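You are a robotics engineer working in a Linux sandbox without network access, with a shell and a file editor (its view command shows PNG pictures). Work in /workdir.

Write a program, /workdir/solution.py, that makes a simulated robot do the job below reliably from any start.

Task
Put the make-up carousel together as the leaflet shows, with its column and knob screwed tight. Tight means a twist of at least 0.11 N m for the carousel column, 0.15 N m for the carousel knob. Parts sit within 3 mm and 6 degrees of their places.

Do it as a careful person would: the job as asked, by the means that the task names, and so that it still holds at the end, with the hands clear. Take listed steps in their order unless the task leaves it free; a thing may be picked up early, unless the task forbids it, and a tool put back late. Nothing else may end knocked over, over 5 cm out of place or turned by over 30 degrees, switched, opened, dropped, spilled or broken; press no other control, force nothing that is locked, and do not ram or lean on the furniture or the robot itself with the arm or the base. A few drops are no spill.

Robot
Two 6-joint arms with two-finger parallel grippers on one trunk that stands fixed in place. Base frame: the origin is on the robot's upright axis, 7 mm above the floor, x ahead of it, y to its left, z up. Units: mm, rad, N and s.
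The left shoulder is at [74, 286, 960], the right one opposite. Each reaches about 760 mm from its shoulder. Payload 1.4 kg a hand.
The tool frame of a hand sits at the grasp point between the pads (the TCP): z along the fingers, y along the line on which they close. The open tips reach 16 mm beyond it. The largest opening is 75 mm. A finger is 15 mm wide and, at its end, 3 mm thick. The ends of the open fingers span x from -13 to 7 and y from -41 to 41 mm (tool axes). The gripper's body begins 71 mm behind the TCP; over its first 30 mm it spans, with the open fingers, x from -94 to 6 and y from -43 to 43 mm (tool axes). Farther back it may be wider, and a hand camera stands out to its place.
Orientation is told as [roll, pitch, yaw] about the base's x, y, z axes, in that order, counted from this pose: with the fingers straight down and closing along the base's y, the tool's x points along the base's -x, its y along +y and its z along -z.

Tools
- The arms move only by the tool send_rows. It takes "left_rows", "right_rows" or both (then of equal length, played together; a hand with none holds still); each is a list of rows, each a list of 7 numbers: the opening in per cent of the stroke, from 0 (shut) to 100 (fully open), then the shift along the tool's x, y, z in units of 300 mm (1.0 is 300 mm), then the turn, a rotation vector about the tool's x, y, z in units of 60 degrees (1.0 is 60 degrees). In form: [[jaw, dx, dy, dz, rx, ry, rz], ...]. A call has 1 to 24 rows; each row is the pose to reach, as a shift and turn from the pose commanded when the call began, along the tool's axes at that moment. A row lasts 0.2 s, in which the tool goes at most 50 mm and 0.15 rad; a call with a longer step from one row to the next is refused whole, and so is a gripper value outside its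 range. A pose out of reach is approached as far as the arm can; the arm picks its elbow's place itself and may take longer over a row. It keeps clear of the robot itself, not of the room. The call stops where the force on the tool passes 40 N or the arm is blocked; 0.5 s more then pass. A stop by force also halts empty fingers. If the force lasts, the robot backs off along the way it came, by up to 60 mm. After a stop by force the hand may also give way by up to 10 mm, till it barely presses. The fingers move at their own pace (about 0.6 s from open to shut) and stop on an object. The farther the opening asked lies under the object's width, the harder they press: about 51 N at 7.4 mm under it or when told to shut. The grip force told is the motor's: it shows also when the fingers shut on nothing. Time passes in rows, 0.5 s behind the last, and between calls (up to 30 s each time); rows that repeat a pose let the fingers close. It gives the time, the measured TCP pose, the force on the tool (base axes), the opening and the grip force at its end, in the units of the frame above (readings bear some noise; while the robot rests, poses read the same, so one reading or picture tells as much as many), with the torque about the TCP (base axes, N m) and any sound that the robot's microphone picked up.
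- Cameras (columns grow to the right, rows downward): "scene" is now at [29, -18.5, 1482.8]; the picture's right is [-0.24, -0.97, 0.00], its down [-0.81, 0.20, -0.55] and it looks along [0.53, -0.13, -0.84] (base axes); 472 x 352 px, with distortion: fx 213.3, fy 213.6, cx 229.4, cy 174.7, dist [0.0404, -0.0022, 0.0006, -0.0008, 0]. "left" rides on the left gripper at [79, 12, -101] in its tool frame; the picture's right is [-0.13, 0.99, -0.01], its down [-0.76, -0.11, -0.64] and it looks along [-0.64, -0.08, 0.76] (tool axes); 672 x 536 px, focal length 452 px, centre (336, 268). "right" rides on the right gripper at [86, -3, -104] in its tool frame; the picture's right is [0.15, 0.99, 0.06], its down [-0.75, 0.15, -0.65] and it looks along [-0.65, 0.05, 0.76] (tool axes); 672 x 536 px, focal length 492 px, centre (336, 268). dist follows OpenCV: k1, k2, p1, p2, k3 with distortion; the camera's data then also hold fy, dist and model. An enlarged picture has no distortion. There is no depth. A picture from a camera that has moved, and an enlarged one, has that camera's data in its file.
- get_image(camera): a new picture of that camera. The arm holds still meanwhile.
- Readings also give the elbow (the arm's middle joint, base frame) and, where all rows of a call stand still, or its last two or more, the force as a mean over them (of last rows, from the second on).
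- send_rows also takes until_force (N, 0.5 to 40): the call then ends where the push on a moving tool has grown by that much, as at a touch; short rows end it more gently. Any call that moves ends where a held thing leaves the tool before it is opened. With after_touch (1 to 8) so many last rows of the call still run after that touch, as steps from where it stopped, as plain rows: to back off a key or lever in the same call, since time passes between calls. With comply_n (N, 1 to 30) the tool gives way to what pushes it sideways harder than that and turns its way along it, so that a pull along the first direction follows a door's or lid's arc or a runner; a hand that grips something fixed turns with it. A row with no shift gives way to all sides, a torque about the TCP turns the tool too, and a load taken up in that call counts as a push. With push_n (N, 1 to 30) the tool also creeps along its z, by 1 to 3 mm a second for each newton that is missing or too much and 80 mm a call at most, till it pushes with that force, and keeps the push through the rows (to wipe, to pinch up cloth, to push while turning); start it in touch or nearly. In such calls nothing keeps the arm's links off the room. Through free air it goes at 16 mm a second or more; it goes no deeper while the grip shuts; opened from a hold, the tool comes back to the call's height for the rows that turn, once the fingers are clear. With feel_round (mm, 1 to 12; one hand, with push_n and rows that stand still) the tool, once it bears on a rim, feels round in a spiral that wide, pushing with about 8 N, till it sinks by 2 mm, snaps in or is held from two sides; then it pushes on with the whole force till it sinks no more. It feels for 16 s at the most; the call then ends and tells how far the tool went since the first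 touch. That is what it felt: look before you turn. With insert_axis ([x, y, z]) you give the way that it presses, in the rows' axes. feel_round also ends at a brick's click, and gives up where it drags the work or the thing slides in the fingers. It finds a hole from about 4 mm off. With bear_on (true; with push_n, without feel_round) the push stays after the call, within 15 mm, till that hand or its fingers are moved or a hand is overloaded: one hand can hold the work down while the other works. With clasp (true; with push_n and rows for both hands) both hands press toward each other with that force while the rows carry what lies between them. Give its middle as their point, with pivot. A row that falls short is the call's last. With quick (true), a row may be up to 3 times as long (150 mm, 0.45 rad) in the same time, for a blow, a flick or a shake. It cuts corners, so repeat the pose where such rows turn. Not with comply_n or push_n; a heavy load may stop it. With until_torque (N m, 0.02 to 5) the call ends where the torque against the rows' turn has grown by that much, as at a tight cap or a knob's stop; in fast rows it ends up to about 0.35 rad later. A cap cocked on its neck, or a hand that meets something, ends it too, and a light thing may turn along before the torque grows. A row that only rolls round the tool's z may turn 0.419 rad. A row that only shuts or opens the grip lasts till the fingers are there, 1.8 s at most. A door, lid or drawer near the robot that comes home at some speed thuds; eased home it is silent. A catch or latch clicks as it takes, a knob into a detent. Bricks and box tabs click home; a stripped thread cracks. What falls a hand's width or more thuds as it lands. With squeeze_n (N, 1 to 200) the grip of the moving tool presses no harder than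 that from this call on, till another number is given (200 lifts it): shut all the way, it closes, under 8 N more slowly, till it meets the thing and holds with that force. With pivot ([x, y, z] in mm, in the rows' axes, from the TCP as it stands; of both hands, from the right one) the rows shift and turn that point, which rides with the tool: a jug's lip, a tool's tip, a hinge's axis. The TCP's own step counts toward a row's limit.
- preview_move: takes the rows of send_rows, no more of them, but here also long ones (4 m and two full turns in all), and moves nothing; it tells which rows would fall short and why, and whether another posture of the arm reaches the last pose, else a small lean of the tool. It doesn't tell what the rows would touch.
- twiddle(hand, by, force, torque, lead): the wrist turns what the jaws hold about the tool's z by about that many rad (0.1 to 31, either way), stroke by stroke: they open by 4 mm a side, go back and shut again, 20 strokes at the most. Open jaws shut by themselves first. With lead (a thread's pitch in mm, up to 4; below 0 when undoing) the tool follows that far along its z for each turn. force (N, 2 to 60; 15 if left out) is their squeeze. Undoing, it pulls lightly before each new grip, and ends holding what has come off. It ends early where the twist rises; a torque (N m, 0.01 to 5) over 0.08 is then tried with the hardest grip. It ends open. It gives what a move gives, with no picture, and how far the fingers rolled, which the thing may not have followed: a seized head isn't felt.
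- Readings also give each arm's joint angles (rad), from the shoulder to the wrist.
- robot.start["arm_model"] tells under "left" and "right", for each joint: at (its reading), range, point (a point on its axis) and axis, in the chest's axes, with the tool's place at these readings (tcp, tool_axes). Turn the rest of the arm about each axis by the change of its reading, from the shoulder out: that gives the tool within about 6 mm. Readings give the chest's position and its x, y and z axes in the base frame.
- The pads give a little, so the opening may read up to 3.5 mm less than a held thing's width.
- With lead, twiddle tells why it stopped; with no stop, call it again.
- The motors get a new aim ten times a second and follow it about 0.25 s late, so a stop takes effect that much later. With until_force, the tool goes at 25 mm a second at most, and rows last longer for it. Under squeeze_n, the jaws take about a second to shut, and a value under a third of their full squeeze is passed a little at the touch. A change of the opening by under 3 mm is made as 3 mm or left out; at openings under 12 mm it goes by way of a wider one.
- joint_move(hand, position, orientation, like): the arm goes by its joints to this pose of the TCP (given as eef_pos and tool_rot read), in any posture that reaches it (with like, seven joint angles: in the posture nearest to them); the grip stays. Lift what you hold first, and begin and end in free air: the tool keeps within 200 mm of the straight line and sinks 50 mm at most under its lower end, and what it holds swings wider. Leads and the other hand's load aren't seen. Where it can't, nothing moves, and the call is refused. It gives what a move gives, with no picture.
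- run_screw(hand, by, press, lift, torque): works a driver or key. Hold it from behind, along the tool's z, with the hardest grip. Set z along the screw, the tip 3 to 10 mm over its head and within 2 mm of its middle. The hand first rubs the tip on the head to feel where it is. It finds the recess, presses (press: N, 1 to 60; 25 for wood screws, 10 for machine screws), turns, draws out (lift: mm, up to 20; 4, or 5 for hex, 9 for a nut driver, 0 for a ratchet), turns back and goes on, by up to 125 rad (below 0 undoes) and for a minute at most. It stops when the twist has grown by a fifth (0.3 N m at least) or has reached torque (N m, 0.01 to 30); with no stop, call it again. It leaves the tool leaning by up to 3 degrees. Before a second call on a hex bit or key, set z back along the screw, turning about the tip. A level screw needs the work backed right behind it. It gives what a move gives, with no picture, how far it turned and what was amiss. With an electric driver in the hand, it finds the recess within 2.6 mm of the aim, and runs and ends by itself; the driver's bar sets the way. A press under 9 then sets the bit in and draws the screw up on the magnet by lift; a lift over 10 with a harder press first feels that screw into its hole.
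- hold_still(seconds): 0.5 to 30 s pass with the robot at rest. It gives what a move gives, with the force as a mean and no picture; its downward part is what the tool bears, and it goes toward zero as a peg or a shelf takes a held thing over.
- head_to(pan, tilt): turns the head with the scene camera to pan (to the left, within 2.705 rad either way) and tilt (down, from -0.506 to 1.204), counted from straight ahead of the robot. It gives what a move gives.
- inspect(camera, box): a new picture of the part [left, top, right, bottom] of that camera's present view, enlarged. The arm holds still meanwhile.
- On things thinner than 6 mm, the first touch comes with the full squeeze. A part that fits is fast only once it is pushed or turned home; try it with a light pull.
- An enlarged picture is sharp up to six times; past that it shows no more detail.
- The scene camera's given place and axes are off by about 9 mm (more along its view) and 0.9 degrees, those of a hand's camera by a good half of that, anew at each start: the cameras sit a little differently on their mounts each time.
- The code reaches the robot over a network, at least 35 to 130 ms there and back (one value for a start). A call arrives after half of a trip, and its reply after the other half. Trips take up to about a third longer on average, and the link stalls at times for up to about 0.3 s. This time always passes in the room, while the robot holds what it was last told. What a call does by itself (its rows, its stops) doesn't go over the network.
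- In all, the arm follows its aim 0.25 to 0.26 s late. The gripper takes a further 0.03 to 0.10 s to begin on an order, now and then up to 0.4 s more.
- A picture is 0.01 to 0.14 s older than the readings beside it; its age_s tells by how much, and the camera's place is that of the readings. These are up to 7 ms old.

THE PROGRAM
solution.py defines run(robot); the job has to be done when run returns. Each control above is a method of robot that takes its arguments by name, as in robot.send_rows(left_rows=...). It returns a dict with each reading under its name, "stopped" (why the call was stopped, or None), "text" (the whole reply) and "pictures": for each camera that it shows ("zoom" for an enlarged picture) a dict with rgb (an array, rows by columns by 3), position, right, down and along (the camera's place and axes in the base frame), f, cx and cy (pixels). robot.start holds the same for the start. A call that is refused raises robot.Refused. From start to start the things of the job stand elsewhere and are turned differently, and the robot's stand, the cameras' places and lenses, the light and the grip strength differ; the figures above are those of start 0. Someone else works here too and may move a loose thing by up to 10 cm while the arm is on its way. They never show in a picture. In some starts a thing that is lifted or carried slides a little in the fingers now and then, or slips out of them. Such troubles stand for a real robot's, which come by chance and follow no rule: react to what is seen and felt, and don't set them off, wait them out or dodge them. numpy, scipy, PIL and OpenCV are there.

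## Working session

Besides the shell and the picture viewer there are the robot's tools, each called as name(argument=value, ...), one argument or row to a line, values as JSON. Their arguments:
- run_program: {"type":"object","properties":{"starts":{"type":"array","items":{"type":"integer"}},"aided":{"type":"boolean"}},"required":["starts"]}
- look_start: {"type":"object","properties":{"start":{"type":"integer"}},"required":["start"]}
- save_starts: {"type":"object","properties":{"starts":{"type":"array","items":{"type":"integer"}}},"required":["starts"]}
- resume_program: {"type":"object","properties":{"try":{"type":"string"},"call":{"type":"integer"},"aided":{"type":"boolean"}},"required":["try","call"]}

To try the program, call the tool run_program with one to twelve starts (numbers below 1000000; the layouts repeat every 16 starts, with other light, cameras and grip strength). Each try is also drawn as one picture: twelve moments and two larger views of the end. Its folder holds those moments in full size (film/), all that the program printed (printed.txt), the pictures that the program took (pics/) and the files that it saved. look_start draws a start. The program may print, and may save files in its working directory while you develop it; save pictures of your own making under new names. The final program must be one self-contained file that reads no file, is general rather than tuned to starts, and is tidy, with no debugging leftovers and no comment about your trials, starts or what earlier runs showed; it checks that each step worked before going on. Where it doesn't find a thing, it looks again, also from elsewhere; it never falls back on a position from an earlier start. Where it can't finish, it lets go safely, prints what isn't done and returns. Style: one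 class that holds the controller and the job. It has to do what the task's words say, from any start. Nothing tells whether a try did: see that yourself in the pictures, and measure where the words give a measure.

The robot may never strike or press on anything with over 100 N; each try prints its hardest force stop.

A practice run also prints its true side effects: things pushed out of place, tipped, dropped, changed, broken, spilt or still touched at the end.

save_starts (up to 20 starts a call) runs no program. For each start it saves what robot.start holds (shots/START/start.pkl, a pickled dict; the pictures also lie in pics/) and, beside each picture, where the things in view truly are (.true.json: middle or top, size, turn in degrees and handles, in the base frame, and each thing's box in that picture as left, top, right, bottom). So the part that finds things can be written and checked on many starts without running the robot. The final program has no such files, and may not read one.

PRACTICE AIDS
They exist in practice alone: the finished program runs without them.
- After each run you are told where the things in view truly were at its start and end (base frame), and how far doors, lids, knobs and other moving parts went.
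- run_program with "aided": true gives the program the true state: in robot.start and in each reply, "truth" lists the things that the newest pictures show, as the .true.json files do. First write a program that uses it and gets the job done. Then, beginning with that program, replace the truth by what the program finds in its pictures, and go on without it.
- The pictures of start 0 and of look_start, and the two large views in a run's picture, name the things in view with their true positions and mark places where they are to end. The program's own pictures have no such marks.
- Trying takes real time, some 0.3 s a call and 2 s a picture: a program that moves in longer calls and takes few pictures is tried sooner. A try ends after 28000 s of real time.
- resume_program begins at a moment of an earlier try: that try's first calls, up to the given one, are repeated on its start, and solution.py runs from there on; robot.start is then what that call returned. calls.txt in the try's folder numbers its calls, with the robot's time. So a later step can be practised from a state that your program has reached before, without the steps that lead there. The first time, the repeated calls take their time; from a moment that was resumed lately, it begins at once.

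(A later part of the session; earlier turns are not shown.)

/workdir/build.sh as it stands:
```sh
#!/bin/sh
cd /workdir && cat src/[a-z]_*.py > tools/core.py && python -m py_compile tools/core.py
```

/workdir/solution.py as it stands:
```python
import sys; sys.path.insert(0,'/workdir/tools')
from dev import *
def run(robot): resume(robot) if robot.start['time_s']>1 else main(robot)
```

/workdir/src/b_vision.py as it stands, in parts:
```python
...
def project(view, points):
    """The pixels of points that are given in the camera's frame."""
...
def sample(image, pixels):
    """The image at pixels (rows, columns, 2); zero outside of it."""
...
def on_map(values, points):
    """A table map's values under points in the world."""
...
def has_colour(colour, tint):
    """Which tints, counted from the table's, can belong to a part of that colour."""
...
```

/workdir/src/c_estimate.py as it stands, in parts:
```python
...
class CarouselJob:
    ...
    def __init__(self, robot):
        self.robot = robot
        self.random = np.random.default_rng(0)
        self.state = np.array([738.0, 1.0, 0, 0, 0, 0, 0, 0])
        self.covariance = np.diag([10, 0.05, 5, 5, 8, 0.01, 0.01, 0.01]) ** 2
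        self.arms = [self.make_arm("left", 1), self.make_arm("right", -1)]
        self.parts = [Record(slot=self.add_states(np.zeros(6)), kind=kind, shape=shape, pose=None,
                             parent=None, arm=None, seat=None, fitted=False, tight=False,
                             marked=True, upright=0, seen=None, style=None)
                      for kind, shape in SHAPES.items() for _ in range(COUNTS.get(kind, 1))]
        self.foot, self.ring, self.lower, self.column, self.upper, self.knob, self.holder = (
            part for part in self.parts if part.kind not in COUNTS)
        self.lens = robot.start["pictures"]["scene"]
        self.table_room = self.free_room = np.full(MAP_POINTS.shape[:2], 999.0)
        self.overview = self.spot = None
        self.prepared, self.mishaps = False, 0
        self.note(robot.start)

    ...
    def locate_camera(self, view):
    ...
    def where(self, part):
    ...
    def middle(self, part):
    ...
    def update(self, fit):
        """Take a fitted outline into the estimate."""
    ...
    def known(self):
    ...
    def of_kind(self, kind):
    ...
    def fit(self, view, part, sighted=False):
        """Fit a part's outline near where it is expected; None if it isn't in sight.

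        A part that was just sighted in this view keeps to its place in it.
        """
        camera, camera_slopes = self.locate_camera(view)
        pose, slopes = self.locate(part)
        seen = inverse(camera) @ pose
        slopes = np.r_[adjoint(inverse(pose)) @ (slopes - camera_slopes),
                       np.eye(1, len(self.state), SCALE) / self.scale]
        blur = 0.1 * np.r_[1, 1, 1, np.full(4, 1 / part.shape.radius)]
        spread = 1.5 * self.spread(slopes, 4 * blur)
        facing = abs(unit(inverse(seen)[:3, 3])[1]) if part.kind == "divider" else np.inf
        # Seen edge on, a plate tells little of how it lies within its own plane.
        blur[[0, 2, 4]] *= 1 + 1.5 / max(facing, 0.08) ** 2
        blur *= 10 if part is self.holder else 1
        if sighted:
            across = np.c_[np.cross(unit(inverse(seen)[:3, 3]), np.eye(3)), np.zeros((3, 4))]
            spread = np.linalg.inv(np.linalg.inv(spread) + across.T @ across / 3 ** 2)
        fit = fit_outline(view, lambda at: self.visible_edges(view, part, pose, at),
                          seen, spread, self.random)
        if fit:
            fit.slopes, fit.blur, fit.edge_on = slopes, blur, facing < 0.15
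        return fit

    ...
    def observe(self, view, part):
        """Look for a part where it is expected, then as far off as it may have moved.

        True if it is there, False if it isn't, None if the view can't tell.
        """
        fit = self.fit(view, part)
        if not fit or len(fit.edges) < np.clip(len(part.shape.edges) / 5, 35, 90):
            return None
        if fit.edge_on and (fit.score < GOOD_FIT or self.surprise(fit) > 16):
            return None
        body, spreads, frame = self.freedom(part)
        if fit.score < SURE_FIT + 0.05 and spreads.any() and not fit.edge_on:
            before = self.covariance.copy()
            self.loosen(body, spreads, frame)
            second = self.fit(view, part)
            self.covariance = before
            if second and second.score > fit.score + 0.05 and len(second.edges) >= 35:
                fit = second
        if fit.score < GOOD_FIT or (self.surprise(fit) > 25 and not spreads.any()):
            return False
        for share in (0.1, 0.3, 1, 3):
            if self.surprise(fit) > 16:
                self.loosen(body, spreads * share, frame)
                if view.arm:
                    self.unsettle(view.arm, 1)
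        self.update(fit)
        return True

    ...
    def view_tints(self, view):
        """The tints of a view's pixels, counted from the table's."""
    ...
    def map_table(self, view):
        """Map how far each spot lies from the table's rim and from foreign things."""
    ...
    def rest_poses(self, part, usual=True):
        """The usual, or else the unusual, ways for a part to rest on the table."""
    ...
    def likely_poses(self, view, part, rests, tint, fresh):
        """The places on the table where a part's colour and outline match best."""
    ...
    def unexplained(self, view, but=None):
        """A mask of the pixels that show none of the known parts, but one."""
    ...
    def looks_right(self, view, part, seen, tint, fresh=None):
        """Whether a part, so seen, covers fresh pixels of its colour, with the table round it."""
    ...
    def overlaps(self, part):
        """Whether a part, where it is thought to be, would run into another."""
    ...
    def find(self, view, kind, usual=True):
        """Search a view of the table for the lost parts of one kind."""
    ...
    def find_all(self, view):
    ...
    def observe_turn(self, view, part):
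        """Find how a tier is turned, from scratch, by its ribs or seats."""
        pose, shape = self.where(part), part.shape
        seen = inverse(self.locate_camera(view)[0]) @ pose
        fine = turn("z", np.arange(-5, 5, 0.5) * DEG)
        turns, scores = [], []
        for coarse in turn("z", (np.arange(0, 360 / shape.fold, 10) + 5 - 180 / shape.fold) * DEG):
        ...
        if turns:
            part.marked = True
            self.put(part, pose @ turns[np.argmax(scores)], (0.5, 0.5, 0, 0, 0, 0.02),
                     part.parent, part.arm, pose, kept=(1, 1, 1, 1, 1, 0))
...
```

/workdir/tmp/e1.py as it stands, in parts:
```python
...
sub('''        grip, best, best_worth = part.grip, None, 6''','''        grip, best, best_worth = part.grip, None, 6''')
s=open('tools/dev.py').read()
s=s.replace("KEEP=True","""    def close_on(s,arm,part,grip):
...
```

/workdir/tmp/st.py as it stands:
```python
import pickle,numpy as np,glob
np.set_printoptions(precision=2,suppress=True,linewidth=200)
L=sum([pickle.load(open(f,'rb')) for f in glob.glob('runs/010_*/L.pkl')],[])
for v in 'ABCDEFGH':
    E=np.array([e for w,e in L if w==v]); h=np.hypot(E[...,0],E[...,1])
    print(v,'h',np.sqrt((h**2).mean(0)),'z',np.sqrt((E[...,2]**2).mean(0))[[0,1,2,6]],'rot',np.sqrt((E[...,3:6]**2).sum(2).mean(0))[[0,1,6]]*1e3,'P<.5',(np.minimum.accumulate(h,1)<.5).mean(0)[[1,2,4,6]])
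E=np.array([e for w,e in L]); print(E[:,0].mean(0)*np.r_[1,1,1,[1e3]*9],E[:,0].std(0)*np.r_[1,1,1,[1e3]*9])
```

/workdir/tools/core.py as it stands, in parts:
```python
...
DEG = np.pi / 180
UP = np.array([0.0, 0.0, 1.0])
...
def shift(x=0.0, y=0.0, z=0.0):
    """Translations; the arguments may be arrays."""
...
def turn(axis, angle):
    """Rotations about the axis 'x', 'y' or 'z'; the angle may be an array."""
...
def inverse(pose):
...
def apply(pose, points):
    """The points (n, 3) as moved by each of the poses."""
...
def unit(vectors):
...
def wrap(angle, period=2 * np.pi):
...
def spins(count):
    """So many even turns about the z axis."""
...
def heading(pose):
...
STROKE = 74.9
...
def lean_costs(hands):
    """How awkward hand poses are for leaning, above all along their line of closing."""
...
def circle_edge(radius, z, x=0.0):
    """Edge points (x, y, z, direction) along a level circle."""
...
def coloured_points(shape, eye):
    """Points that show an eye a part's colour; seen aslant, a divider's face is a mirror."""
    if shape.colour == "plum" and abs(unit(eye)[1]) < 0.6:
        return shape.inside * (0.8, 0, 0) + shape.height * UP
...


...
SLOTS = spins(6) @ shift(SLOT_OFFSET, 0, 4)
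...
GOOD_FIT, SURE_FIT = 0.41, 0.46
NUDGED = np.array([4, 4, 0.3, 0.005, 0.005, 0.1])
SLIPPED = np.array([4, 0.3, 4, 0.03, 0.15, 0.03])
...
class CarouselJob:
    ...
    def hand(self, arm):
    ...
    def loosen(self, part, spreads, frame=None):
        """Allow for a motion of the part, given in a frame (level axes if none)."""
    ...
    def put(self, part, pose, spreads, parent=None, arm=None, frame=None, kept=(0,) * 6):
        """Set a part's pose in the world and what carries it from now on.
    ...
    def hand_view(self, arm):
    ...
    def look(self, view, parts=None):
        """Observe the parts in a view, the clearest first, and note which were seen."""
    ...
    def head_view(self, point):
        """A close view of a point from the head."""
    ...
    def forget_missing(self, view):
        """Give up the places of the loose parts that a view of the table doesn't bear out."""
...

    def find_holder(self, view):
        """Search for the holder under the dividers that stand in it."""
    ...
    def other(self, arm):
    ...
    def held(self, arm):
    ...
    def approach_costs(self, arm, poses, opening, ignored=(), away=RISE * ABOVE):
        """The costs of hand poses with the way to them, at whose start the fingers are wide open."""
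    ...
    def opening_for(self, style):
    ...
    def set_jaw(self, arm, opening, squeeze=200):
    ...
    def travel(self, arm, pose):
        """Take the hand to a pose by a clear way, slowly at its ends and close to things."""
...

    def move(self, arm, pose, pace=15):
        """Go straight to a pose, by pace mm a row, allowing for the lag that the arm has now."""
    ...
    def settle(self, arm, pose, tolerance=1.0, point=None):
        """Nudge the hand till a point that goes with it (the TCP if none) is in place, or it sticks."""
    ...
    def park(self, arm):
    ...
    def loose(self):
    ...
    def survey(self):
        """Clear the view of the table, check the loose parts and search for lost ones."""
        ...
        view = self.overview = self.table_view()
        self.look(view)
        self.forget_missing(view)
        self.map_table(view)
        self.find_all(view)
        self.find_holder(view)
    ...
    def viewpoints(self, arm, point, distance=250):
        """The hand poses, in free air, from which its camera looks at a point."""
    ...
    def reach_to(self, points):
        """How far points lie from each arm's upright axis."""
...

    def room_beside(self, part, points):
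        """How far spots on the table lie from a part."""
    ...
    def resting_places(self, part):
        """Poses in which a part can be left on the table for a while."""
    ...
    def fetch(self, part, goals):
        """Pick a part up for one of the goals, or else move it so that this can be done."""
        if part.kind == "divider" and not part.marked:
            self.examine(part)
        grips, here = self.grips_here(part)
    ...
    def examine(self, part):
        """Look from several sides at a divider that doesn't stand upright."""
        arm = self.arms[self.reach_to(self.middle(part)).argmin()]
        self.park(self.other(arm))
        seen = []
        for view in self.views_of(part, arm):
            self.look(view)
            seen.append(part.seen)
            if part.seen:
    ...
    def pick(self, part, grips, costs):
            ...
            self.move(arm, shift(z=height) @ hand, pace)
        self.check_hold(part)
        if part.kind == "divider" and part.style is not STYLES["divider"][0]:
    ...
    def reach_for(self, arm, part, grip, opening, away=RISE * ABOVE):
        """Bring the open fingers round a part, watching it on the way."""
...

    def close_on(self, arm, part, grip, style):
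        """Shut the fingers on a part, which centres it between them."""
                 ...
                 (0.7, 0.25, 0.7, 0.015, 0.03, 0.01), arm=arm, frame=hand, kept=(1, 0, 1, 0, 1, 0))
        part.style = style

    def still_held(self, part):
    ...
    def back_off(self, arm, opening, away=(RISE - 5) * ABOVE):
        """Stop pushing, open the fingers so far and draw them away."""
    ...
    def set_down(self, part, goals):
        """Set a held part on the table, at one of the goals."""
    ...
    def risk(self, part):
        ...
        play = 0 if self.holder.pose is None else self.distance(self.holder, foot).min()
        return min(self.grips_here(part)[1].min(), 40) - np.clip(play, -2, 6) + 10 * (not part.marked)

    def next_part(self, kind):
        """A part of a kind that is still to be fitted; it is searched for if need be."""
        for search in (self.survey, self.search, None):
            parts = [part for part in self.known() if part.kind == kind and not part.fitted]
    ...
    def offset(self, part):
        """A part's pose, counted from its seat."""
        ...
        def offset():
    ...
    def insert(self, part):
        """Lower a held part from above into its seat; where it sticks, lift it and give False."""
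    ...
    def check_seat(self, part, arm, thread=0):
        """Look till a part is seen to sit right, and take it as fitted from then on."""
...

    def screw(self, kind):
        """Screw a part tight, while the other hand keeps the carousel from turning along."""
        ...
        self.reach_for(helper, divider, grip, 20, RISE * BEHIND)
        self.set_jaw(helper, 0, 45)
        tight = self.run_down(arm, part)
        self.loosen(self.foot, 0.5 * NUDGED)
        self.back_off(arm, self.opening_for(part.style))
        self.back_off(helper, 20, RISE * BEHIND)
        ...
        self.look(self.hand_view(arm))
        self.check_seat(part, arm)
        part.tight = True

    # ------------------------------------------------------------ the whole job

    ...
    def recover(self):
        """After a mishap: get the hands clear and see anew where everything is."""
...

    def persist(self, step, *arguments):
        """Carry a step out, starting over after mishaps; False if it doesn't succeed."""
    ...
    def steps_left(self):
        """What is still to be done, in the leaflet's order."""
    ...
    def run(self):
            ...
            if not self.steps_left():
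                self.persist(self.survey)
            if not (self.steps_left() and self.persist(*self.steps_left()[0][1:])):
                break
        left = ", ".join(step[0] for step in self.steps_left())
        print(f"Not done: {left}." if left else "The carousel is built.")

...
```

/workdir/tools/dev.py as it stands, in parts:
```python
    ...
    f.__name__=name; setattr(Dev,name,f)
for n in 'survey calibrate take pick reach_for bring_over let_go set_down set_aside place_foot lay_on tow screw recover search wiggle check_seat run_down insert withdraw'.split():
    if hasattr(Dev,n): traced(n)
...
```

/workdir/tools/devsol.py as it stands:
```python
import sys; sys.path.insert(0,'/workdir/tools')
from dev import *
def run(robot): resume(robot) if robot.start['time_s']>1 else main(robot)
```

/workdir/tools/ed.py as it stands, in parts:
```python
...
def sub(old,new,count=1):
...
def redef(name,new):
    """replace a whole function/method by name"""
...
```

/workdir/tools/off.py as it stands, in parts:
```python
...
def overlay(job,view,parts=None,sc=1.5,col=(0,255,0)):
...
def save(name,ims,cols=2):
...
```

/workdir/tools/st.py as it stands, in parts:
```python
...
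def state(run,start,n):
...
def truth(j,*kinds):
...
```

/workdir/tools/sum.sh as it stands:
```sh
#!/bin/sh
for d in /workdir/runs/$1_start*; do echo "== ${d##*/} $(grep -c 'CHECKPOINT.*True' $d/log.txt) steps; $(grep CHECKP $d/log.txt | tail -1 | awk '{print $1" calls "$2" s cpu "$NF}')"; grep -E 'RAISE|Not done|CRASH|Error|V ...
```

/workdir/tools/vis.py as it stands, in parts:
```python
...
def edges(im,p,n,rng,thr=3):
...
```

View /workdir/tmp/a.png

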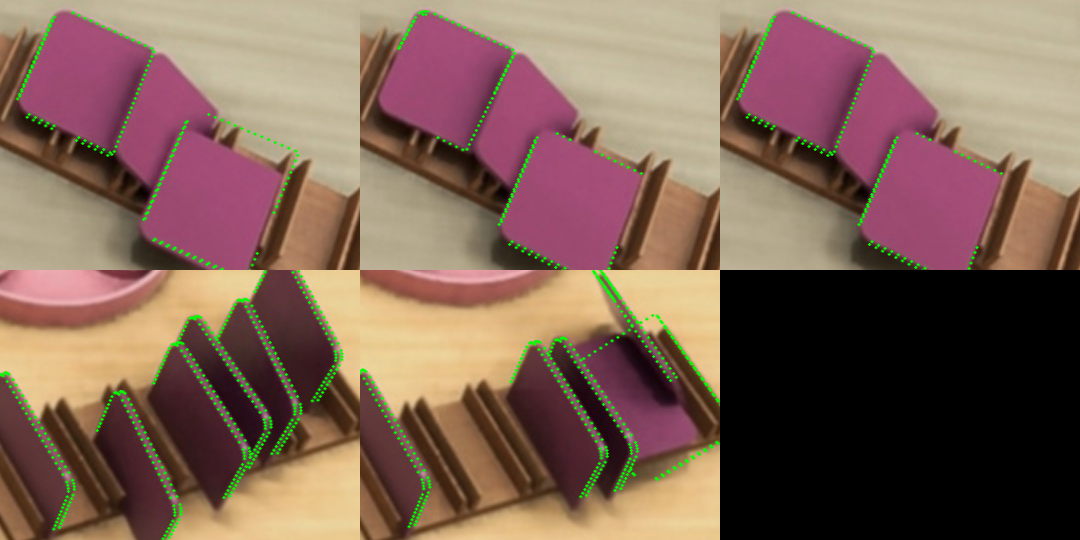

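```bash
cd /workdir && cat > tmp/d4.py <<'E'
import sys; sys.path.insert(0,'tools')
from st import *
import warnings; warnings.simplefilter('ignore')
ims=[]
for st in (1,4,11):
    j,v=state(21,st,9)
    for p in j.parts: p.upright=np.inf
    j.mishaps=0
    j.table_room=j.free_room=np.full(MAP_POINTS.shape[:2],999.); j.map_table(v)
    for k in SEARCH_ORDER[:4]: j.find(v,k)
    print(st,[a[1][:2] for a in truth(j,'divider')])
    lost=j.of_kind('divider')[0]
    tint,fresh=j.view_tints(v),j.unexplained(v,j.holder)
    poses=j.likely_poses(v,lost,j.rest_poses(lost),tint,fresh)
    for pose in poses:
        j.put(lost,pose,(3,3,.6,.03,.03,.12)); f=j.fit(v,lost,sighted=True)
        if f and f.score>.5:
            sh=lambda P: has_colour('plum',sample(tint,project(v,apply(f.pose,P*j.scale))[None])).mean().round(2)
            print('  ',pose[:2,3],round(f.score,2),len(f.edges),'facing %.2f'%abs(unit(inverse(f.pose)[:3,3])[1]),'rim',sh(lost.shape.inside*(.8,0,0)+50*UP),'face',sh(lost.shape.inside),j.looks_right(v,lost,f.pose,tint,fresh))
        lost.pose=None
    j.find(v,'divider')
    c=project(v,apply(inverse(j.locate_camera(v)[0]),np.mean([j.middle(p) for p in j.known() if p.kind=='divider'],0)[None]))[0]*2.5
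    ims.append(overlay(j,v,sc=2.5)[int(c[1])-200:int(c[1])+200,int(c[0])-280:int(c[0])+280])
save('tmp/a.png',ims,3)
E
python tmp/d4.py 2>&1 | cut -c1-200 | tail -44
```

```text
1 [[394.0, -397.0], [405.0, -432.0], [416.0, -466.0], [424.0, -486.0], [449.0, -547.0], [461.0, -580.0]]
   [ 464. -569.] 0.78 83 facing 0.70 rim 1.0 face 1.0 True
   [ 407. -422.] 0.6 82 facing 0.57 rim 1.0 face 0.98 True
   [ 425. -476.] 0.69 82 facing 0.63 rim 1.0 face 1.0 True
   [ 452. -536.] 0.77 82 facing 0.63 rim 1.0 face 0.85 True
   [ 395. -389.] 0.74 82 facing 0.54 rim 1.0 face 0.8 True
   [ 416. -455.] 0.76 82 facing 0.60 rim 1.0 face 0.98 True
   [ 470. -581.] 0.68 92 facing 0.67 rim 1.0 face 1.0 True
4 [[463.0, -171.0], [486.0, -205.0], [502.0, -230.0], [510.0, -258.0], [505.0, -302.0], [530.0, -325.0]]
   [ 533. -308.] 0.77 82 facing 0.49 rim 1.0 face 1.0 True
   [ 470. -158.] 0.65 82 facing 0.36 rim 1.0 face 0.98 True
   [ 488. -191.] 0.8 82 facing 0.44 rim 1.0 face 0.98 True
   [ 515. -242.] 0.73 82 facing 0.43 rim 1.0 face 0.97 True
   [ 509. -284.] 0.7 82 facing 0.46 rim 1.0 face 1.0 True
   [ 506. -215.] 0.82 82 facing 0.44 rim 1.0 face 1.0 True
   [ 545. -305.] 0.71 82 facing 0.48 rim 1.0 face 1.0 True
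   [ 458. -161.] 0.64 82 facing 0.37 rim 1.0 face 0.98 True
   [ 518. -314.] 0.65 82 facing 0.49 rim 1.0 face 1.0 True
11 [[491.0, -220.0], [479.0, -271.0], [508.0, -307.0], [526.0, -320.0], [534.0, -341.0]]
   [ 572. -359.] 0.66 82 facing 0.47 rim 1.0 face 1.0 True
   [ 482. -260.] 0.63 82 facing 0.39 rim 1.0 face 0.95 True
   [ 494. -209.] 0.6 82 facing 0.41 rim 1.0 face 0.85 True
   [ 512. -296.] 0.68 82 facing 0.47 rim 1.0 face 1.0 True
   [ 536. -329.] 0.79 82 facing 0.44 rim 1.0 face 1.0 True
   [ 530. -308.] 0.7 82 facing 0.50 rim 1.0 face 1.0 True
   [ 494. -260.] 0.61 82 facing 0.39 rim 1.0 face 0.97 True
   [ 560. -359.] 0.6 82 facing 0.48 rim 1.0 face 1.0 True
   [ 470. -263.] 0.6 82 facing 0.41 rim 1.0 face 0.97 True
   [ 584. -356.] 0.58 82 facing 0.47 rim 1.0 face 1.0 True
   [ 479. -248.] 0.53 82 facing 0.40 rim 1.0 face 0.97 True
```

View /workdir/tmp/a.png

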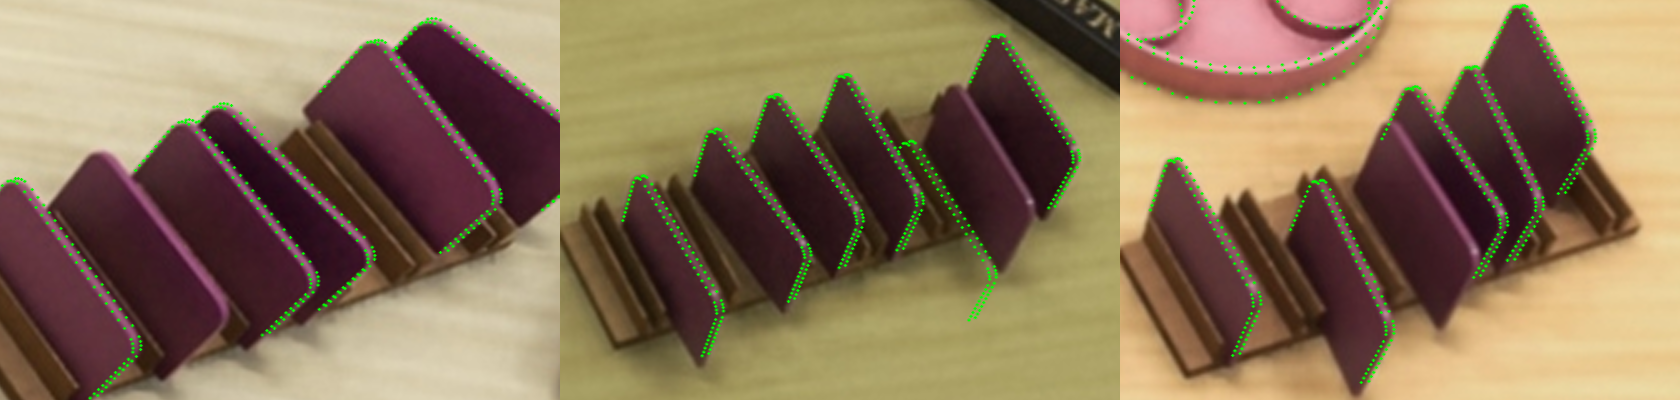

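```bash
cd /workdir && cat > tmp/e9.py <<'E'
import sys; sys.path.insert(0,'tools')
from ed import *
sub('abs(unit(eye)[1]) < 0.6:','abs(unit(eye)[1]) < 0.4:')
redef('looks_right','''
    def looks_right(self, view, part, seen, tint):
        """Whether a part, so seen, has its colour, and ends where its outline does."""
        def share(colour, points):
            return has_colour(colour, sample(tint, project(view, apply(seen, points))[None])).mean()

        shape = part.shape
        covered = share(shape.colour, coloured_points(shape, inverse(seen)[:3, 3]) * self.scale)
        if part.kind == "divider":
            return covered > 0.65 and share("plum", shape.edges[:, :3] * 1.25 - 6 * UP) < 0.8
        around = apply(inverse(self.where(part)) @ shift(*self.middle(part)[:2]),
                       circle_edge(max(shape.radius, shape.height / 2) + 22, 0)[:, :3])
        return covered > 0.25 and share("table", around) > 0.2
''')
redef('find','''
    def find(self, view, kind, usual=True, earlier=()):
        """Search a view of the table for the lost parts of one kind."""
        lost = [part for part in self.of_kind(kind) if part.pose is None]
        if not lost:
            return
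        tint, fresh = self.view_tints(view), self.unexplained(view, self.holder)
        toppled = kind == "divider" and not usual
        lean = 0.03 if kind in ("divider", "knob", "column") or not usual else 0.001
        resting = (8, 0.15, 0.15) if toppled else (20 * lean, lean, lean)

        def attempt(part, pose):
            part.marked, part.upright = part.shape.fold <= 2 and not toppled, 0 if toppled else np.inf
            part.doubted = kind == "divider" and (toppled or self.prepared)
            self.put(part, pose, (3 + 3 * toppled, 3, *resting, 4 * lean))
            fit = None if self.overlaps(part) else self.fit(view, part, sighted=True)
            good = (fit and fit.score > SURE_FIT + 0.06 * toppled and fit.facing > 0.3 * toppled
                    and self.looks_right(view, part, fit.pose, tint)
                    and sample(fresh, project(view, apply(fit.pose, part.shape.inside))[None]).mean() > 0.1)
            part.pose = None
            return fit if good else None

        poses = self.likely_poses(view, lost[0], self.rest_poses(lost[0], usual), tint, fresh)
        fits = [(attempt(lost[0], pose), pose) for pose in (*earlier, *poses)]
        fits = sorted((pair for pair in fits if pair[0]),
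                      key=lambda pair: (0.3 - pair[0].score) * np.sqrt(len(pair[0].edges)))
        wanted = len(lost)
        for first, pose in fits:
            fit = lost and first.score > fits[0][0].score - 0.1 and attempt(lost[0], pose)
            if fit:
                part = lost.pop(0)
                self.put(part, pose, (200, 200, *resting, 20 * lean))
                self.update(fit)
                if part.shape.fold > 2:
                    self.observe_turn(view, part)
                fresh = self.unexplained(view, self.holder)
        if len(lost) < wanted:
            self.find(view, kind, usual, [pose for _, pose in fits])
''')
sub('fit.slopes, fit.blur, fit.edge_on = slopes, blur, facing < 0.15','fit.slopes, fit.blur, fit.facing = slopes, blur, facing')
sub('''        if fit.edge_on and (fit.score''','''        edge_on = fit.facing < 0.15
        if edge_on and (fit.score''')
sub('spreads.any() and not fit.edge_on','spreads.any() and not edge_on')
sub('marked=True, upright=0, seen=None, style=None)','marked=True, upright=0, doubted=False, seen=None, style=None)')
sub('''        if part.kind == "divider" and not part.marked:
            self.examine(part)''','''        if part.doubted:
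            self.examine(part)''')
sub('''        part.marked = True
        if seen.count(True)''','''        part.marked, part.doubted = True, False
        if seen.count(True)''')
sub('"""Look from several sides at a divider that doesn\'t stand upright."""','"""Look from several sides at a divider whose pose one view has left in doubt."""')
sub('+ 10 * (not part.marked)','+ 10 * part.doubted')
E
python tmp/e9.py && ./build.sh && python tools/t6.py 21:0 21:1 21:2 21:3 21:4 21:5 21:6 21:7 21:8 21:9 21:10 21:11 22:12 22:13 22:14 22:15 2>&1 | grep -v "lost \[\] unmarked \[\] bad \[\]"; python tmp/d1.py | cut -c1-60
```

```text
21:3 4s lost [] unmarked [] bad [('lower tier', [600.0, 290.0, 24.0], 12), ('cup', [446.0, 364.0, 30.0], 13)]
21:11 5s lost [] unmarked [] bad [('divider', [571.0, -357.0, 35.0], 45)]
22:14 4s lost [] unmarked [] bad [('divider', [609.0, -678.0, 31.0], 412)]
2 300 found 3 3.7 [([450.0, -383.0, 766.0], 148.0, 90), ([42
   [ 448. -391.  766.] 90 0.66 5.2
   [ 381. -432.  765.] 92 0.67 2.5
   [ 440. -394.  776.] 49 0.51 4.8
2 320 found 1 4.8 [([450.0, -383.0, 766.0], 148.0, 90), ([42
   [ 381. -432.  765.] 92 0.66 2.6
2 364 found 2 6.4 [([450.0, -383.0, 766.0], 148.0, 90), ([42
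   [ 448. -391.  766.] 90 0.66 5.2
   [ 381. -433.  765.] 92 0.66 2.0
11 47 found 1 1.6 []
11 260 found 2 2.1 [([512.0, -324.0, 775.0], -162.0, 5), ([5
   [ 522. -352.  781.] 126 0.56 1.3
   [ 540. -338.  774.] 127 0.42 1.3
```

```bash
cd /workdir && sed -i 's/for st in (1,4,11):/for st in (14,):/; s/state(21,st,9)/state(22,st,9)/; s/,tint,fresh))$/,tint))/; s/f.score>.5/f.score>.45/' tmp/d4.py && sed -i "s/^save.*/save('tmp\/a.png',[overlay(j,v,sc=1.1)],1)/" tmp/d4.py && python tmp/d4.py 2>&1 | cut -c1-200 | tail -14
```

```text
14 [[486.0, -101.0], [498.0, -127.0], [487.0, -170.0], [527.0, -206.0], [548.0, -235.0], [564.0, -249.0]]
   [ 560. -266.] 0.52 82 facing 0.55 rim 1.0 face 1.0 True
   [ 527. -224.] 0.65 82 facing 0.48 rim 1.0 face 0.78 True
   [ 485. -188.] 0.49 82 facing 0.44 rim 1.0 face 0.95 True
   [ 482. -119.] 0.61 82 facing 0.40 rim 1.0 face 0.98 True
   [ 545. -251.] 0.66 82 facing 0.47 rim 1.0 face 0.88 True
   [ 494. -146.] 0.61 82 facing 0.44 rim 1.0 face 0.95 True
   [ 503. -137.] 0.56 82 facing 0.44 rim 1.0 face 0.98 True
   [ 509. -206.] 0.49 82 facing 0.52 rim 1.0 face 0.75 True
   [794. 193.] 0.45 92 facing 0.71 rim 0.77 face 0.75 True
```

View /workdir/tmp/a.png

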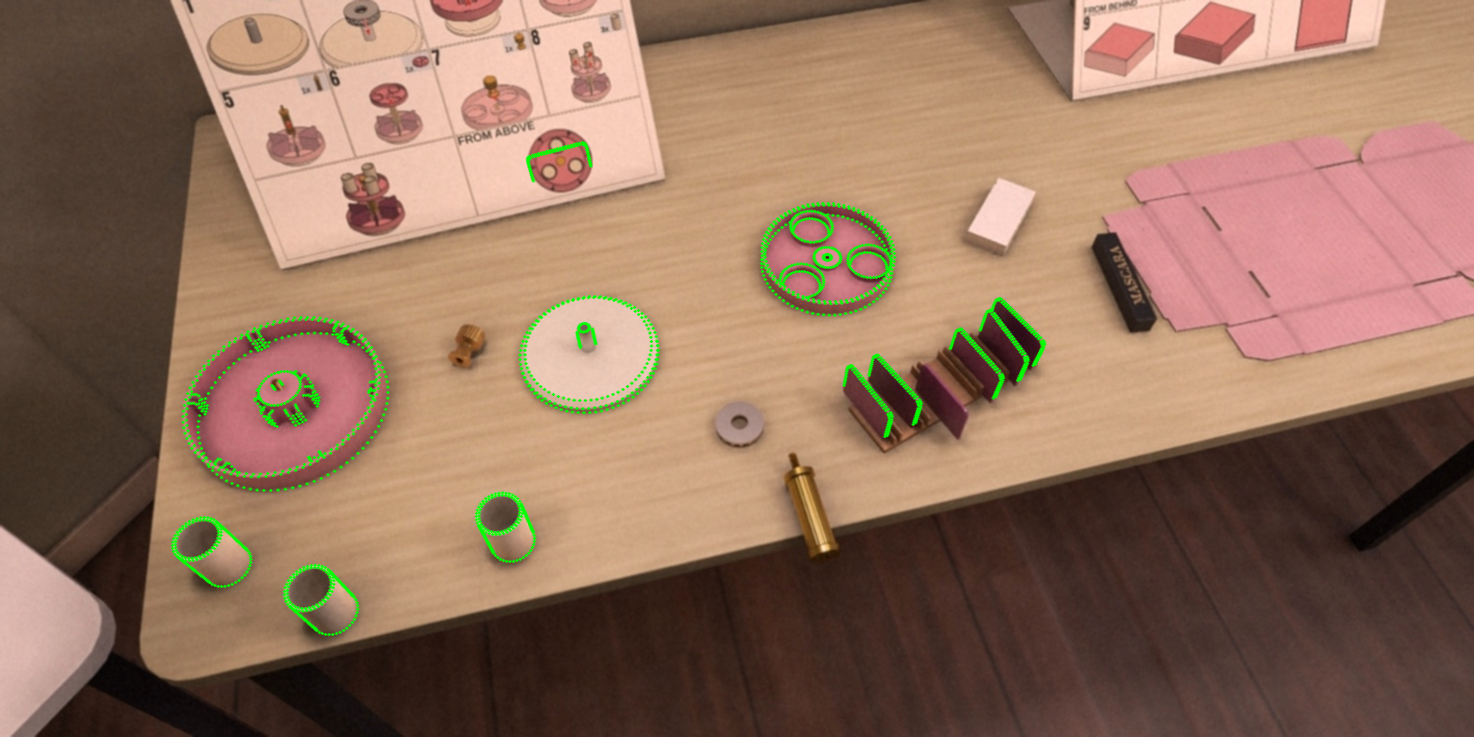

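```bash
cd /workdir && cat > tmp/e10.py <<'E'
import sys; sys.path.insert(0,'tools')
from ed import *
redef('looks_right','''
    def looks_right(self, view, part, seen, tint):
        """Whether a part, so seen, has its colour, and has some bare table round it."""
        def share(colour, points):
            return has_colour(colour, sample(tint, project(view, apply(seen, points))[None])).mean()

        shape = part.shape
        covered = share(shape.colour, coloured_points(shape, inverse(seen)[:3, 3]) * self.scale)
        if part.kind == "divider" and (covered < 0.65
                                       or share("plum", shape.edges[:, :3] * 1.25 - 6 * UP) > 0.8):
            return False
        around = apply(inverse(self.where(part)) @ shift(*self.middle(part)[:2]),
                       circle_edge(max(shape.radius, shape.height / 2) + 22, 0)[:, :3])
        return covered > 0.25 and share("table", around) > 0.2
''')
sub('fit.score > SURE_FIT + 0.06 * toppled and','fit.score > least and')
sub('''        resting = (8, 0.15, 0.15) if toppled else (20 * lean, lean, lean)
''','''        resting = (8, 0.15, 0.15) if toppled else (20 * lean, lean, lean)
        least = SURE_FIT + 0.06 if toppled else GOOD_FIT if kind == "divider" else SURE_FIT
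''')
E
python tmp/e10.py && ./build.sh && python tools/t6.py 21:0 21:1 21:2 21:3 21:4 21:5 21:6 21:7 21:8 21:9 21:10 21:11 22:12 22:13 22:14 22:15 2>&1 | grep -v "lost \[\] unmarked \[\] bad \[\]"; python tmp/d1.py | cut -c1-50 | tr '\n' ' '
```

```text
21:3 4s lost [] unmarked [] bad [('lower tier', [600.0, 290.0, 24.0], 12), ('cup', [446.0, 364.0, 30.0], 13)]
21:11 5s lost [] unmarked [] bad [('divider', [571.0, -357.0, 35.0], 45)]
22:14 4s lost [] unmarked [] bad [('divider', [610.0, -679.0, 31.0], 413)]
2 300 found 3 3.4 [([450.0, -383.0, 766.0], 148.0,    [ 448. -391.  766.] 90 0.66 5.2    [ 381. -432.  765.] 92 0.67 2.5    [ 440. -394.  776.] 49 0.51 4.8 2 320 found 1 4.4 [([450.0, -383.0, 766.0], 148.0,    [ 381. -432.  765.] 92 0.66 2.6 2 364 found 2 6.5 [([450.0, -383.0, 766.0], 148.0,    [ 448. -391.  766.] 90 0.66 5.2    [ 381. -433.  765.] 92 0.66 2.0 11 47 found 1 1.7 [] 11 260 found 2 2.0 [([512.0, -324.0, 775.0], -162.    [ 522. -352.  781.] 126 0.56 1.3    [ 540. -338.  774.] 127 0.42 1.3 
```

```bash
cd /workdir && cat > tmp/d6.py <<'E'
import sys; sys.path.insert(0,'tools')
from st import *
j,v=state(22,14,9); j.mishaps=0; j.prepared=False
j.table_room=j.free_room=np.full(MAP_POINTS.shape[:2],999.); j.map_table(v); j.find_all(v)
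for p in j.of_kind('divider'):
    f=j.fit(v,p); print(j.middle(p).round(),on_map(j.table_room,j.middle(p)).round(),round(f.score,2),len(f.edges),round(f.facing,2))
save('tmp/a.png',[overlay(j,v,sc=2)[500:1000,1500:]],1)
E
python tmp/d6.py
```

```text
[ 545. -253.   31.] 119.0 0.66 82 0.47
[ 524. -224.   31.] 105.0 0.66 82 0.49
[ 495. -145.   31.] 95.0 0.62 82 0.45
[ 482. -119.   31.] 90.0 0.62 82 0.4
[ 560. -267.   31.] 131.0 0.56 77 0.57
[ 609. -679.   31.] 50.0 0.52 81 0.31
```

View /workdir/tmp/a.png

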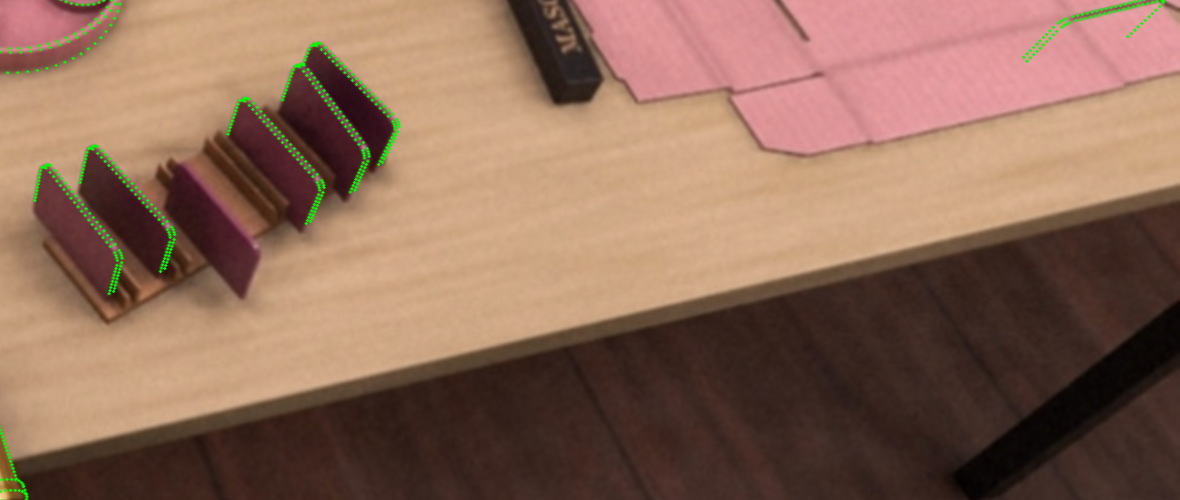

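```bash
cd /workdir && cat > tmp/e11.py <<'E'
import sys; sys.path.insert(0,'tools')
from ed import *
sub('''        if part.kind == "divider" and (covered < 0.65
                                       or share("plum", shape.edges[:, :3] * 1.25 - 6 * UP) > 0.8):
            return False
''','''        if part.kind == "divider" and (
                covered < 0.65 or share("plum", shape.edges[:, :3] * 1.25 - 6 * UP) > 0.8
                or share("pink", shape.inside) > share("plum", shape.inside) + 0.5):
            return False
''')
E
python tmp/e11.py && ./build.sh && python tools/t6.py 21:0 21:1 21:2 21:3 21:4 21:5 21:6 21:7 21:8 21:9 21:10 21:11 22:12 22:13 22:14 22:15 2>&1 | grep -v "lost \[\] unmarked \[\] bad \[\]"; tools/sum.sh 022 | head -60 | cut -c1-120
```

```text
21:3 4s lost [] unmarked [] bad [('lower tier', [600.0, 290.0, 24.0], 12), ('cup', [446.0, 364.0, 30.0], 13)]
21:11 5s lost [] unmarked [] bad [('divider', [571.0, -357.0, 35.0], 45)]
== 022_start0 19 steps; 904 calls 1273 s cpu 62
== 022_start12 19 steps; 997 calls 1358 s cpu 67
32 70 Refused('it found no way there; nothing moved')
508 610 ("the divider isn't where it should be")
== 022_start13 19 steps; 892 calls 1189 s cpu 65
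31 66 ('the right arm fell short')
== 022_start14 0 steps; 130 calls 158 s cpu 17
20 36 Refused('it found no way there; nothing moved')
42 61 ('the left arm fell short')
61 77 ("the left arm was stopped: stopped in row 15 (left hand): the arm was blocked (arm near the robot's bo
84 103 Refused('it found no way there; nothing moved')
107 132 ('the left arm fell short')
130 158 Refused('it found no way there; nothing moved')
130 158 PRINT Not done: finding the parts, placing the foot, fitting the ring, fitting the lower tier, fittin
== 022_start15 8 steps; 898 calls 863 s cpu 62
52 95 ("the column isn't where it should be")
6  447 503 ("the divider doesn't go into its seat")
898 863 PRINT Not done: fitting the divider, fitting the divider, fitting the column, tightening the column, 
== 022_start2 19 steps; 1043 calls 1408 s cpu 66
79 138 ('the right arm was stopped: stopped in row 5 (right hand): the held thing left the tool; the commande
677 886 ('the right arm was stopped: stopped in row 1 (right hand): the force on the tool passed its limit at
== 022_start3 19 steps; 910 calls 1253 s cpu 64
== 022_start4 19 steps; 914 calls 1201 s cpu 61
866 1151 ("the cup isn't where it should be")
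== 022_start5 11 steps; 567 calls 679 s cpu 43
2  514 615 ('the left arm fell short')
525 627 ('the right arm fell short')
2  556 667 ('the left arm fell short')
567 679 ('the right arm fell short')
567 679 PRINT Not done: tightening the column, fitting the upper tier, fitting the knob, tightening the knob,
== 022_start6 19 steps; 996 calls 1300 s cpu 63
720 893 ('the right arm fell short')
== 022_start7 8 steps; 408 calls 528 s cpu 33
91 167 ("the foot isn't where it should be")
6  403 522 ("the divider can't be put in place as it is held")
408 528 PRINT Not done: fitting the divider, fitting the divider, fitting the column, tightening the column, 
== 022_start8 19 steps; 921 calls 1219 s cpu 64
607 771 ('the knob has moved')
```

```bash
cd /workdir && cat > tmp/e12.py <<'E'
import sys; sys.path.insert(0,'tools')
from ed import *
sub('''        self.park(self.other(arm))
        self.reach_for(arm, part, grip, self.opening_for(grips.style))
        self.close_on(arm, part, grip, grips.style)
''','''        self.park(self.other(arm))
        part.doubted = part.kind == "divider"
        self.reach_for(arm, part, grip, self.opening_for(grips.style))
        self.close_on(arm, part, grip, grips.style)
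''')
sub('        part.style = style\n','        part.style, part.doubted = style, False\n')
sub('''        self.look(view)
        self.forget_missing(view)
''','''        self.look(view)
        self.find_carousel(view)
        self.forget_missing(view)
''')
sub('''    def find_holder(self, view):''','''    def find_carousel(self, view):
        """See anew where the carousel stands and how its tiers are turned."""
        base = self.lower if self.lower.fitted else self.foot
        if base.fitted and base.seen is False:
            now, tint = self.where(base), self.view_tints(view)
            rests = shift(*-now[:2, 3]) @ now[None]
            for pose in self.likely_poses(view, base, rests, tint, np.ones_like(tint[..., 0]))[:1]:
                self.put(self.foot, pose @ inverse(now) @ self.foot.pose, NUDGED)
            self.look(view)
        for tier in (self.lower, self.upper):
            if tier.fitted and (tier is self.upper or not tier.seen):
                self.observe_turn(view, tier)
        dividers, pose = [part for part in self.of_kind("divider") if part.fitted], self.lower.pose

        def match(spin):
            self.lower.pose = pose @ spin
            return sum(fit.score for fit in (self.fit(view, part) for part in dividers) if fit)

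        if len(dividers) < 6 and any(part.seen is False for part in dividers):
            self.observe_turn(view, self.lower)
            pose = self.lower.pose
            self.lower.pose = pose @ max(spins(6), key=match)

    def find_holder(self, view):''')
sub('''        for tier in (self.lower, self.upper):
            if tier.fitted and (tier is self.upper or not tier.seen):
                self.observe_turn(view, tier)
        dividers, pose = [part for part in self.of_kind("divider") if part.fitted], self.lower.pose

        def match(spin):
            self.lower.pose = pose @ spin
            return sum(fit.score for fit in (self.fit(view, part) for part in dividers) if fit)

        if len(dividers) < 6 and any(part.seen is False for part in dividers):
            self.observe_turn(view, self.lower)
            pose = self.lower.pose
            self.lower.pose = pose @ max(spins(6), key=match)
''','''        dividers = [part for part in self.of_kind("divider") if part.fitted]

        def match(pose):
            self.lower.pose = pose
            return sum(fit.score for fit in (self.fit(view, part) for part in dividers) if fit)

        if self.lower.fitted:
            self.observe_turn(view, self.upper if self.upper.fitted else self.lower)
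        if len(dividers) < len(SLOTS) and any(part.seen is False for part in dividers):
            self.lower.pose = max(self.lower.pose @ spins(6), key=match)
''')
redef('check_hold','''
    def check_hold(self, part, carrier=None):
        """See that a part still sits in the fingers, and how; and how it stands to its carrier."""
        if not self.still_held(part):
            raise RuntimeError(f"the {part.kind} slipped out of the fingers")
        self.loosen(part, 0.1 * SLIPPED, self.hand(part.arm))
        self.look(self.hand_view(part.arm))
        seen = carrier and carrier.seen
        self.look(self.head_view(self.middle(part)), [part, carrier] if carrier else [part])
        if carrier and carrier.seen is False and not seen:
            raise RuntimeError(f"the {carrier.kind} isn't where it should be")
''')
sub('''    def screw(self, kind):''','''    def align_upper(self, arm):
        """Swing the upper tier round the column till its seats lie midway between the dividers."""
        part, opening = self.upper, self.opening_for(self.upper.style)
        grips = self.grips(part, part.style).poses.reshape(-1, 4, 4)
        for _ in range(4):
            self.park(arm)
            view = self.head_view(self.middle(part))
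            self.observe_turn(view, part)
            self.look(view)
            back = turn("z", -wrap(heading(self.offset(part)), 60 * DEG))
            part.seat = part.seat @ turn("z", heading(self.offset(part))) @ back
            hands = self.where(part) @ np.array([grips, back @ grips])
            costs = (lean_costs(hands) + self.approach_costs(arm, hands, opening, (part,))).sum(0)
            if abs(heading(back)) < 3.5 * DEG or np.isinf(costs.min()):
                break
            grip = grips[costs.argmin()]
            self.reach_for(arm, part, grip, opening)
            self.set_jaw(arm, 0, 10)
            goal = self.where(part) @ back
            self.move(arm, goal @ grip, 3)
            self.settle(arm, goal @ grip, 1.5)
            self.put(part, goal, (0.3, 0.3, 0.3, 0.005, 0.005, 0.05), part.parent)
            self.back_off(arm, opening)

    def screw(self, kind):''')
sub('''        self.set_jaw(helper, 0, 45)
''','''        self.set_jaw(helper, 0, 45)
        if part is self.knob:
            self.align_upper(arm)
''')
sub('''        self.check_seat(part, arm)
        part.tight = True
''','''        self.check_seat(part, arm)
        part.tight = True
        self.survey()
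''')
sub('''        arm = self.arms[self.reach_to(self.middle(part)).argmin()]
        self.park(self.other(arm))''','''        arm = self.nearest_arm(part)
        self.park(self.other(arm))''')
sub('arm = self.arms[self.reach_to(self.middle(part)).argmin()]','arm = self.nearest_arm(part)')
sub('''    def room_beside(self''','''    def nearest_arm(self, part):
        return self.arms[self.reach_to(self.middle(part)).argmin()]

    def room_beside(self''')
sub('for search in (self.survey, self.search, None):','for search in (self.survey, lambda: self.search(kind), None):')
redef('search','''
    def search(self, kind):
        """Look over the table with the hands' cameras till a loose part of a kind shows."""
        for arm, x, y in itertools.product(self.arms[::-1], (420, 600), (90, 320)):
            poses = self.viewpoints(arm, np.array([x, y * arm.side, 0]), 380)
            if len(poses) and not any(part.kind == kind for part in self.loose()):
                self.park(self.other(arm))
                arm.jaw = STROKE
                self.travel(arm, poses[(poses @ arm.mount)[:, 2, 2].argmin()])
                view = self.hand_view(arm)
                self.look(view)
                self.find_all(view)
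''')
sub('''    def persist(self, step''','''    def check_work(self):
        """Make sure that the fitted parts still sit right, and get the hands clear."""
        self.survey()
        for part in [part for part in self.known() if part.parent and part.seen is False]:
            part.fitted = False
            self.check_seat(part, self.nearest_arm(part))
        for arm in self.arms:
            self.park(arm)

    def give_up(self):
        """Leave what the hands hold on the table, and get them clear."""
        self.recover()
        for arm in self.arms:
            if self.held(arm):
                self.set_down(self.held(arm), self.resting_places(self.held(arm)))
            self.park(arm)

    def persist(self, step''')
sub('''                self.persist(self.survey)
            if not (self.steps_left() and self.persist(*self.steps_left()[0][1:])):
                break
        left = ", ".join(step[0] for step in self.steps_left())
''','''                self.persist(self.check_work)
            if not (self.steps_left() and self.persist(*self.steps_left()[0][1:])):
                break
        left = ", ".join(step[0] for step in self.steps_left())
        if left:
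            self.persist(self.give_up)
''')
s=open('tools/dev.py').read()
a=s.index('    def close_on'); b=s.index('    def move(')
s=s[:a]+s[b:]
s=s.replace("insert withdraw'","insert withdraw examine present hand_over align_upper check_work give_up'")
open('tools/dev.py','w').write(s)
E
python tmp/e12.py && ./build.sh && grep -c . tools/core.py && cat runs/022_start*/log.txt | grep -A1 -E "look [lr]" | grep -B1 "look H" | grep -E "(foo|low|upp)!" | cut -c1-150 | head
```

```text
2064
 832 1150   look H  cup*75(1.7,1d) upp!40
 855 1181   look l 0.0  upp!20 kno!57 cup*49(18.3,22d)
 856 1181   look H  cup*?88 upp!26
 885 1218   look l 0.0  upp!16 kno!55 cup*?75
 886 1218   look H  cup*?0 upp!20
  90  167     look r 0.0  foo!16
  91  167     look H  foo!10
```

```bash
cd /workdir && rm -rf src_024 && cp -r src src_024 && cp tools/devsol.py solution.py && : > tmp/resume.txt
```

```text
(no output)
```

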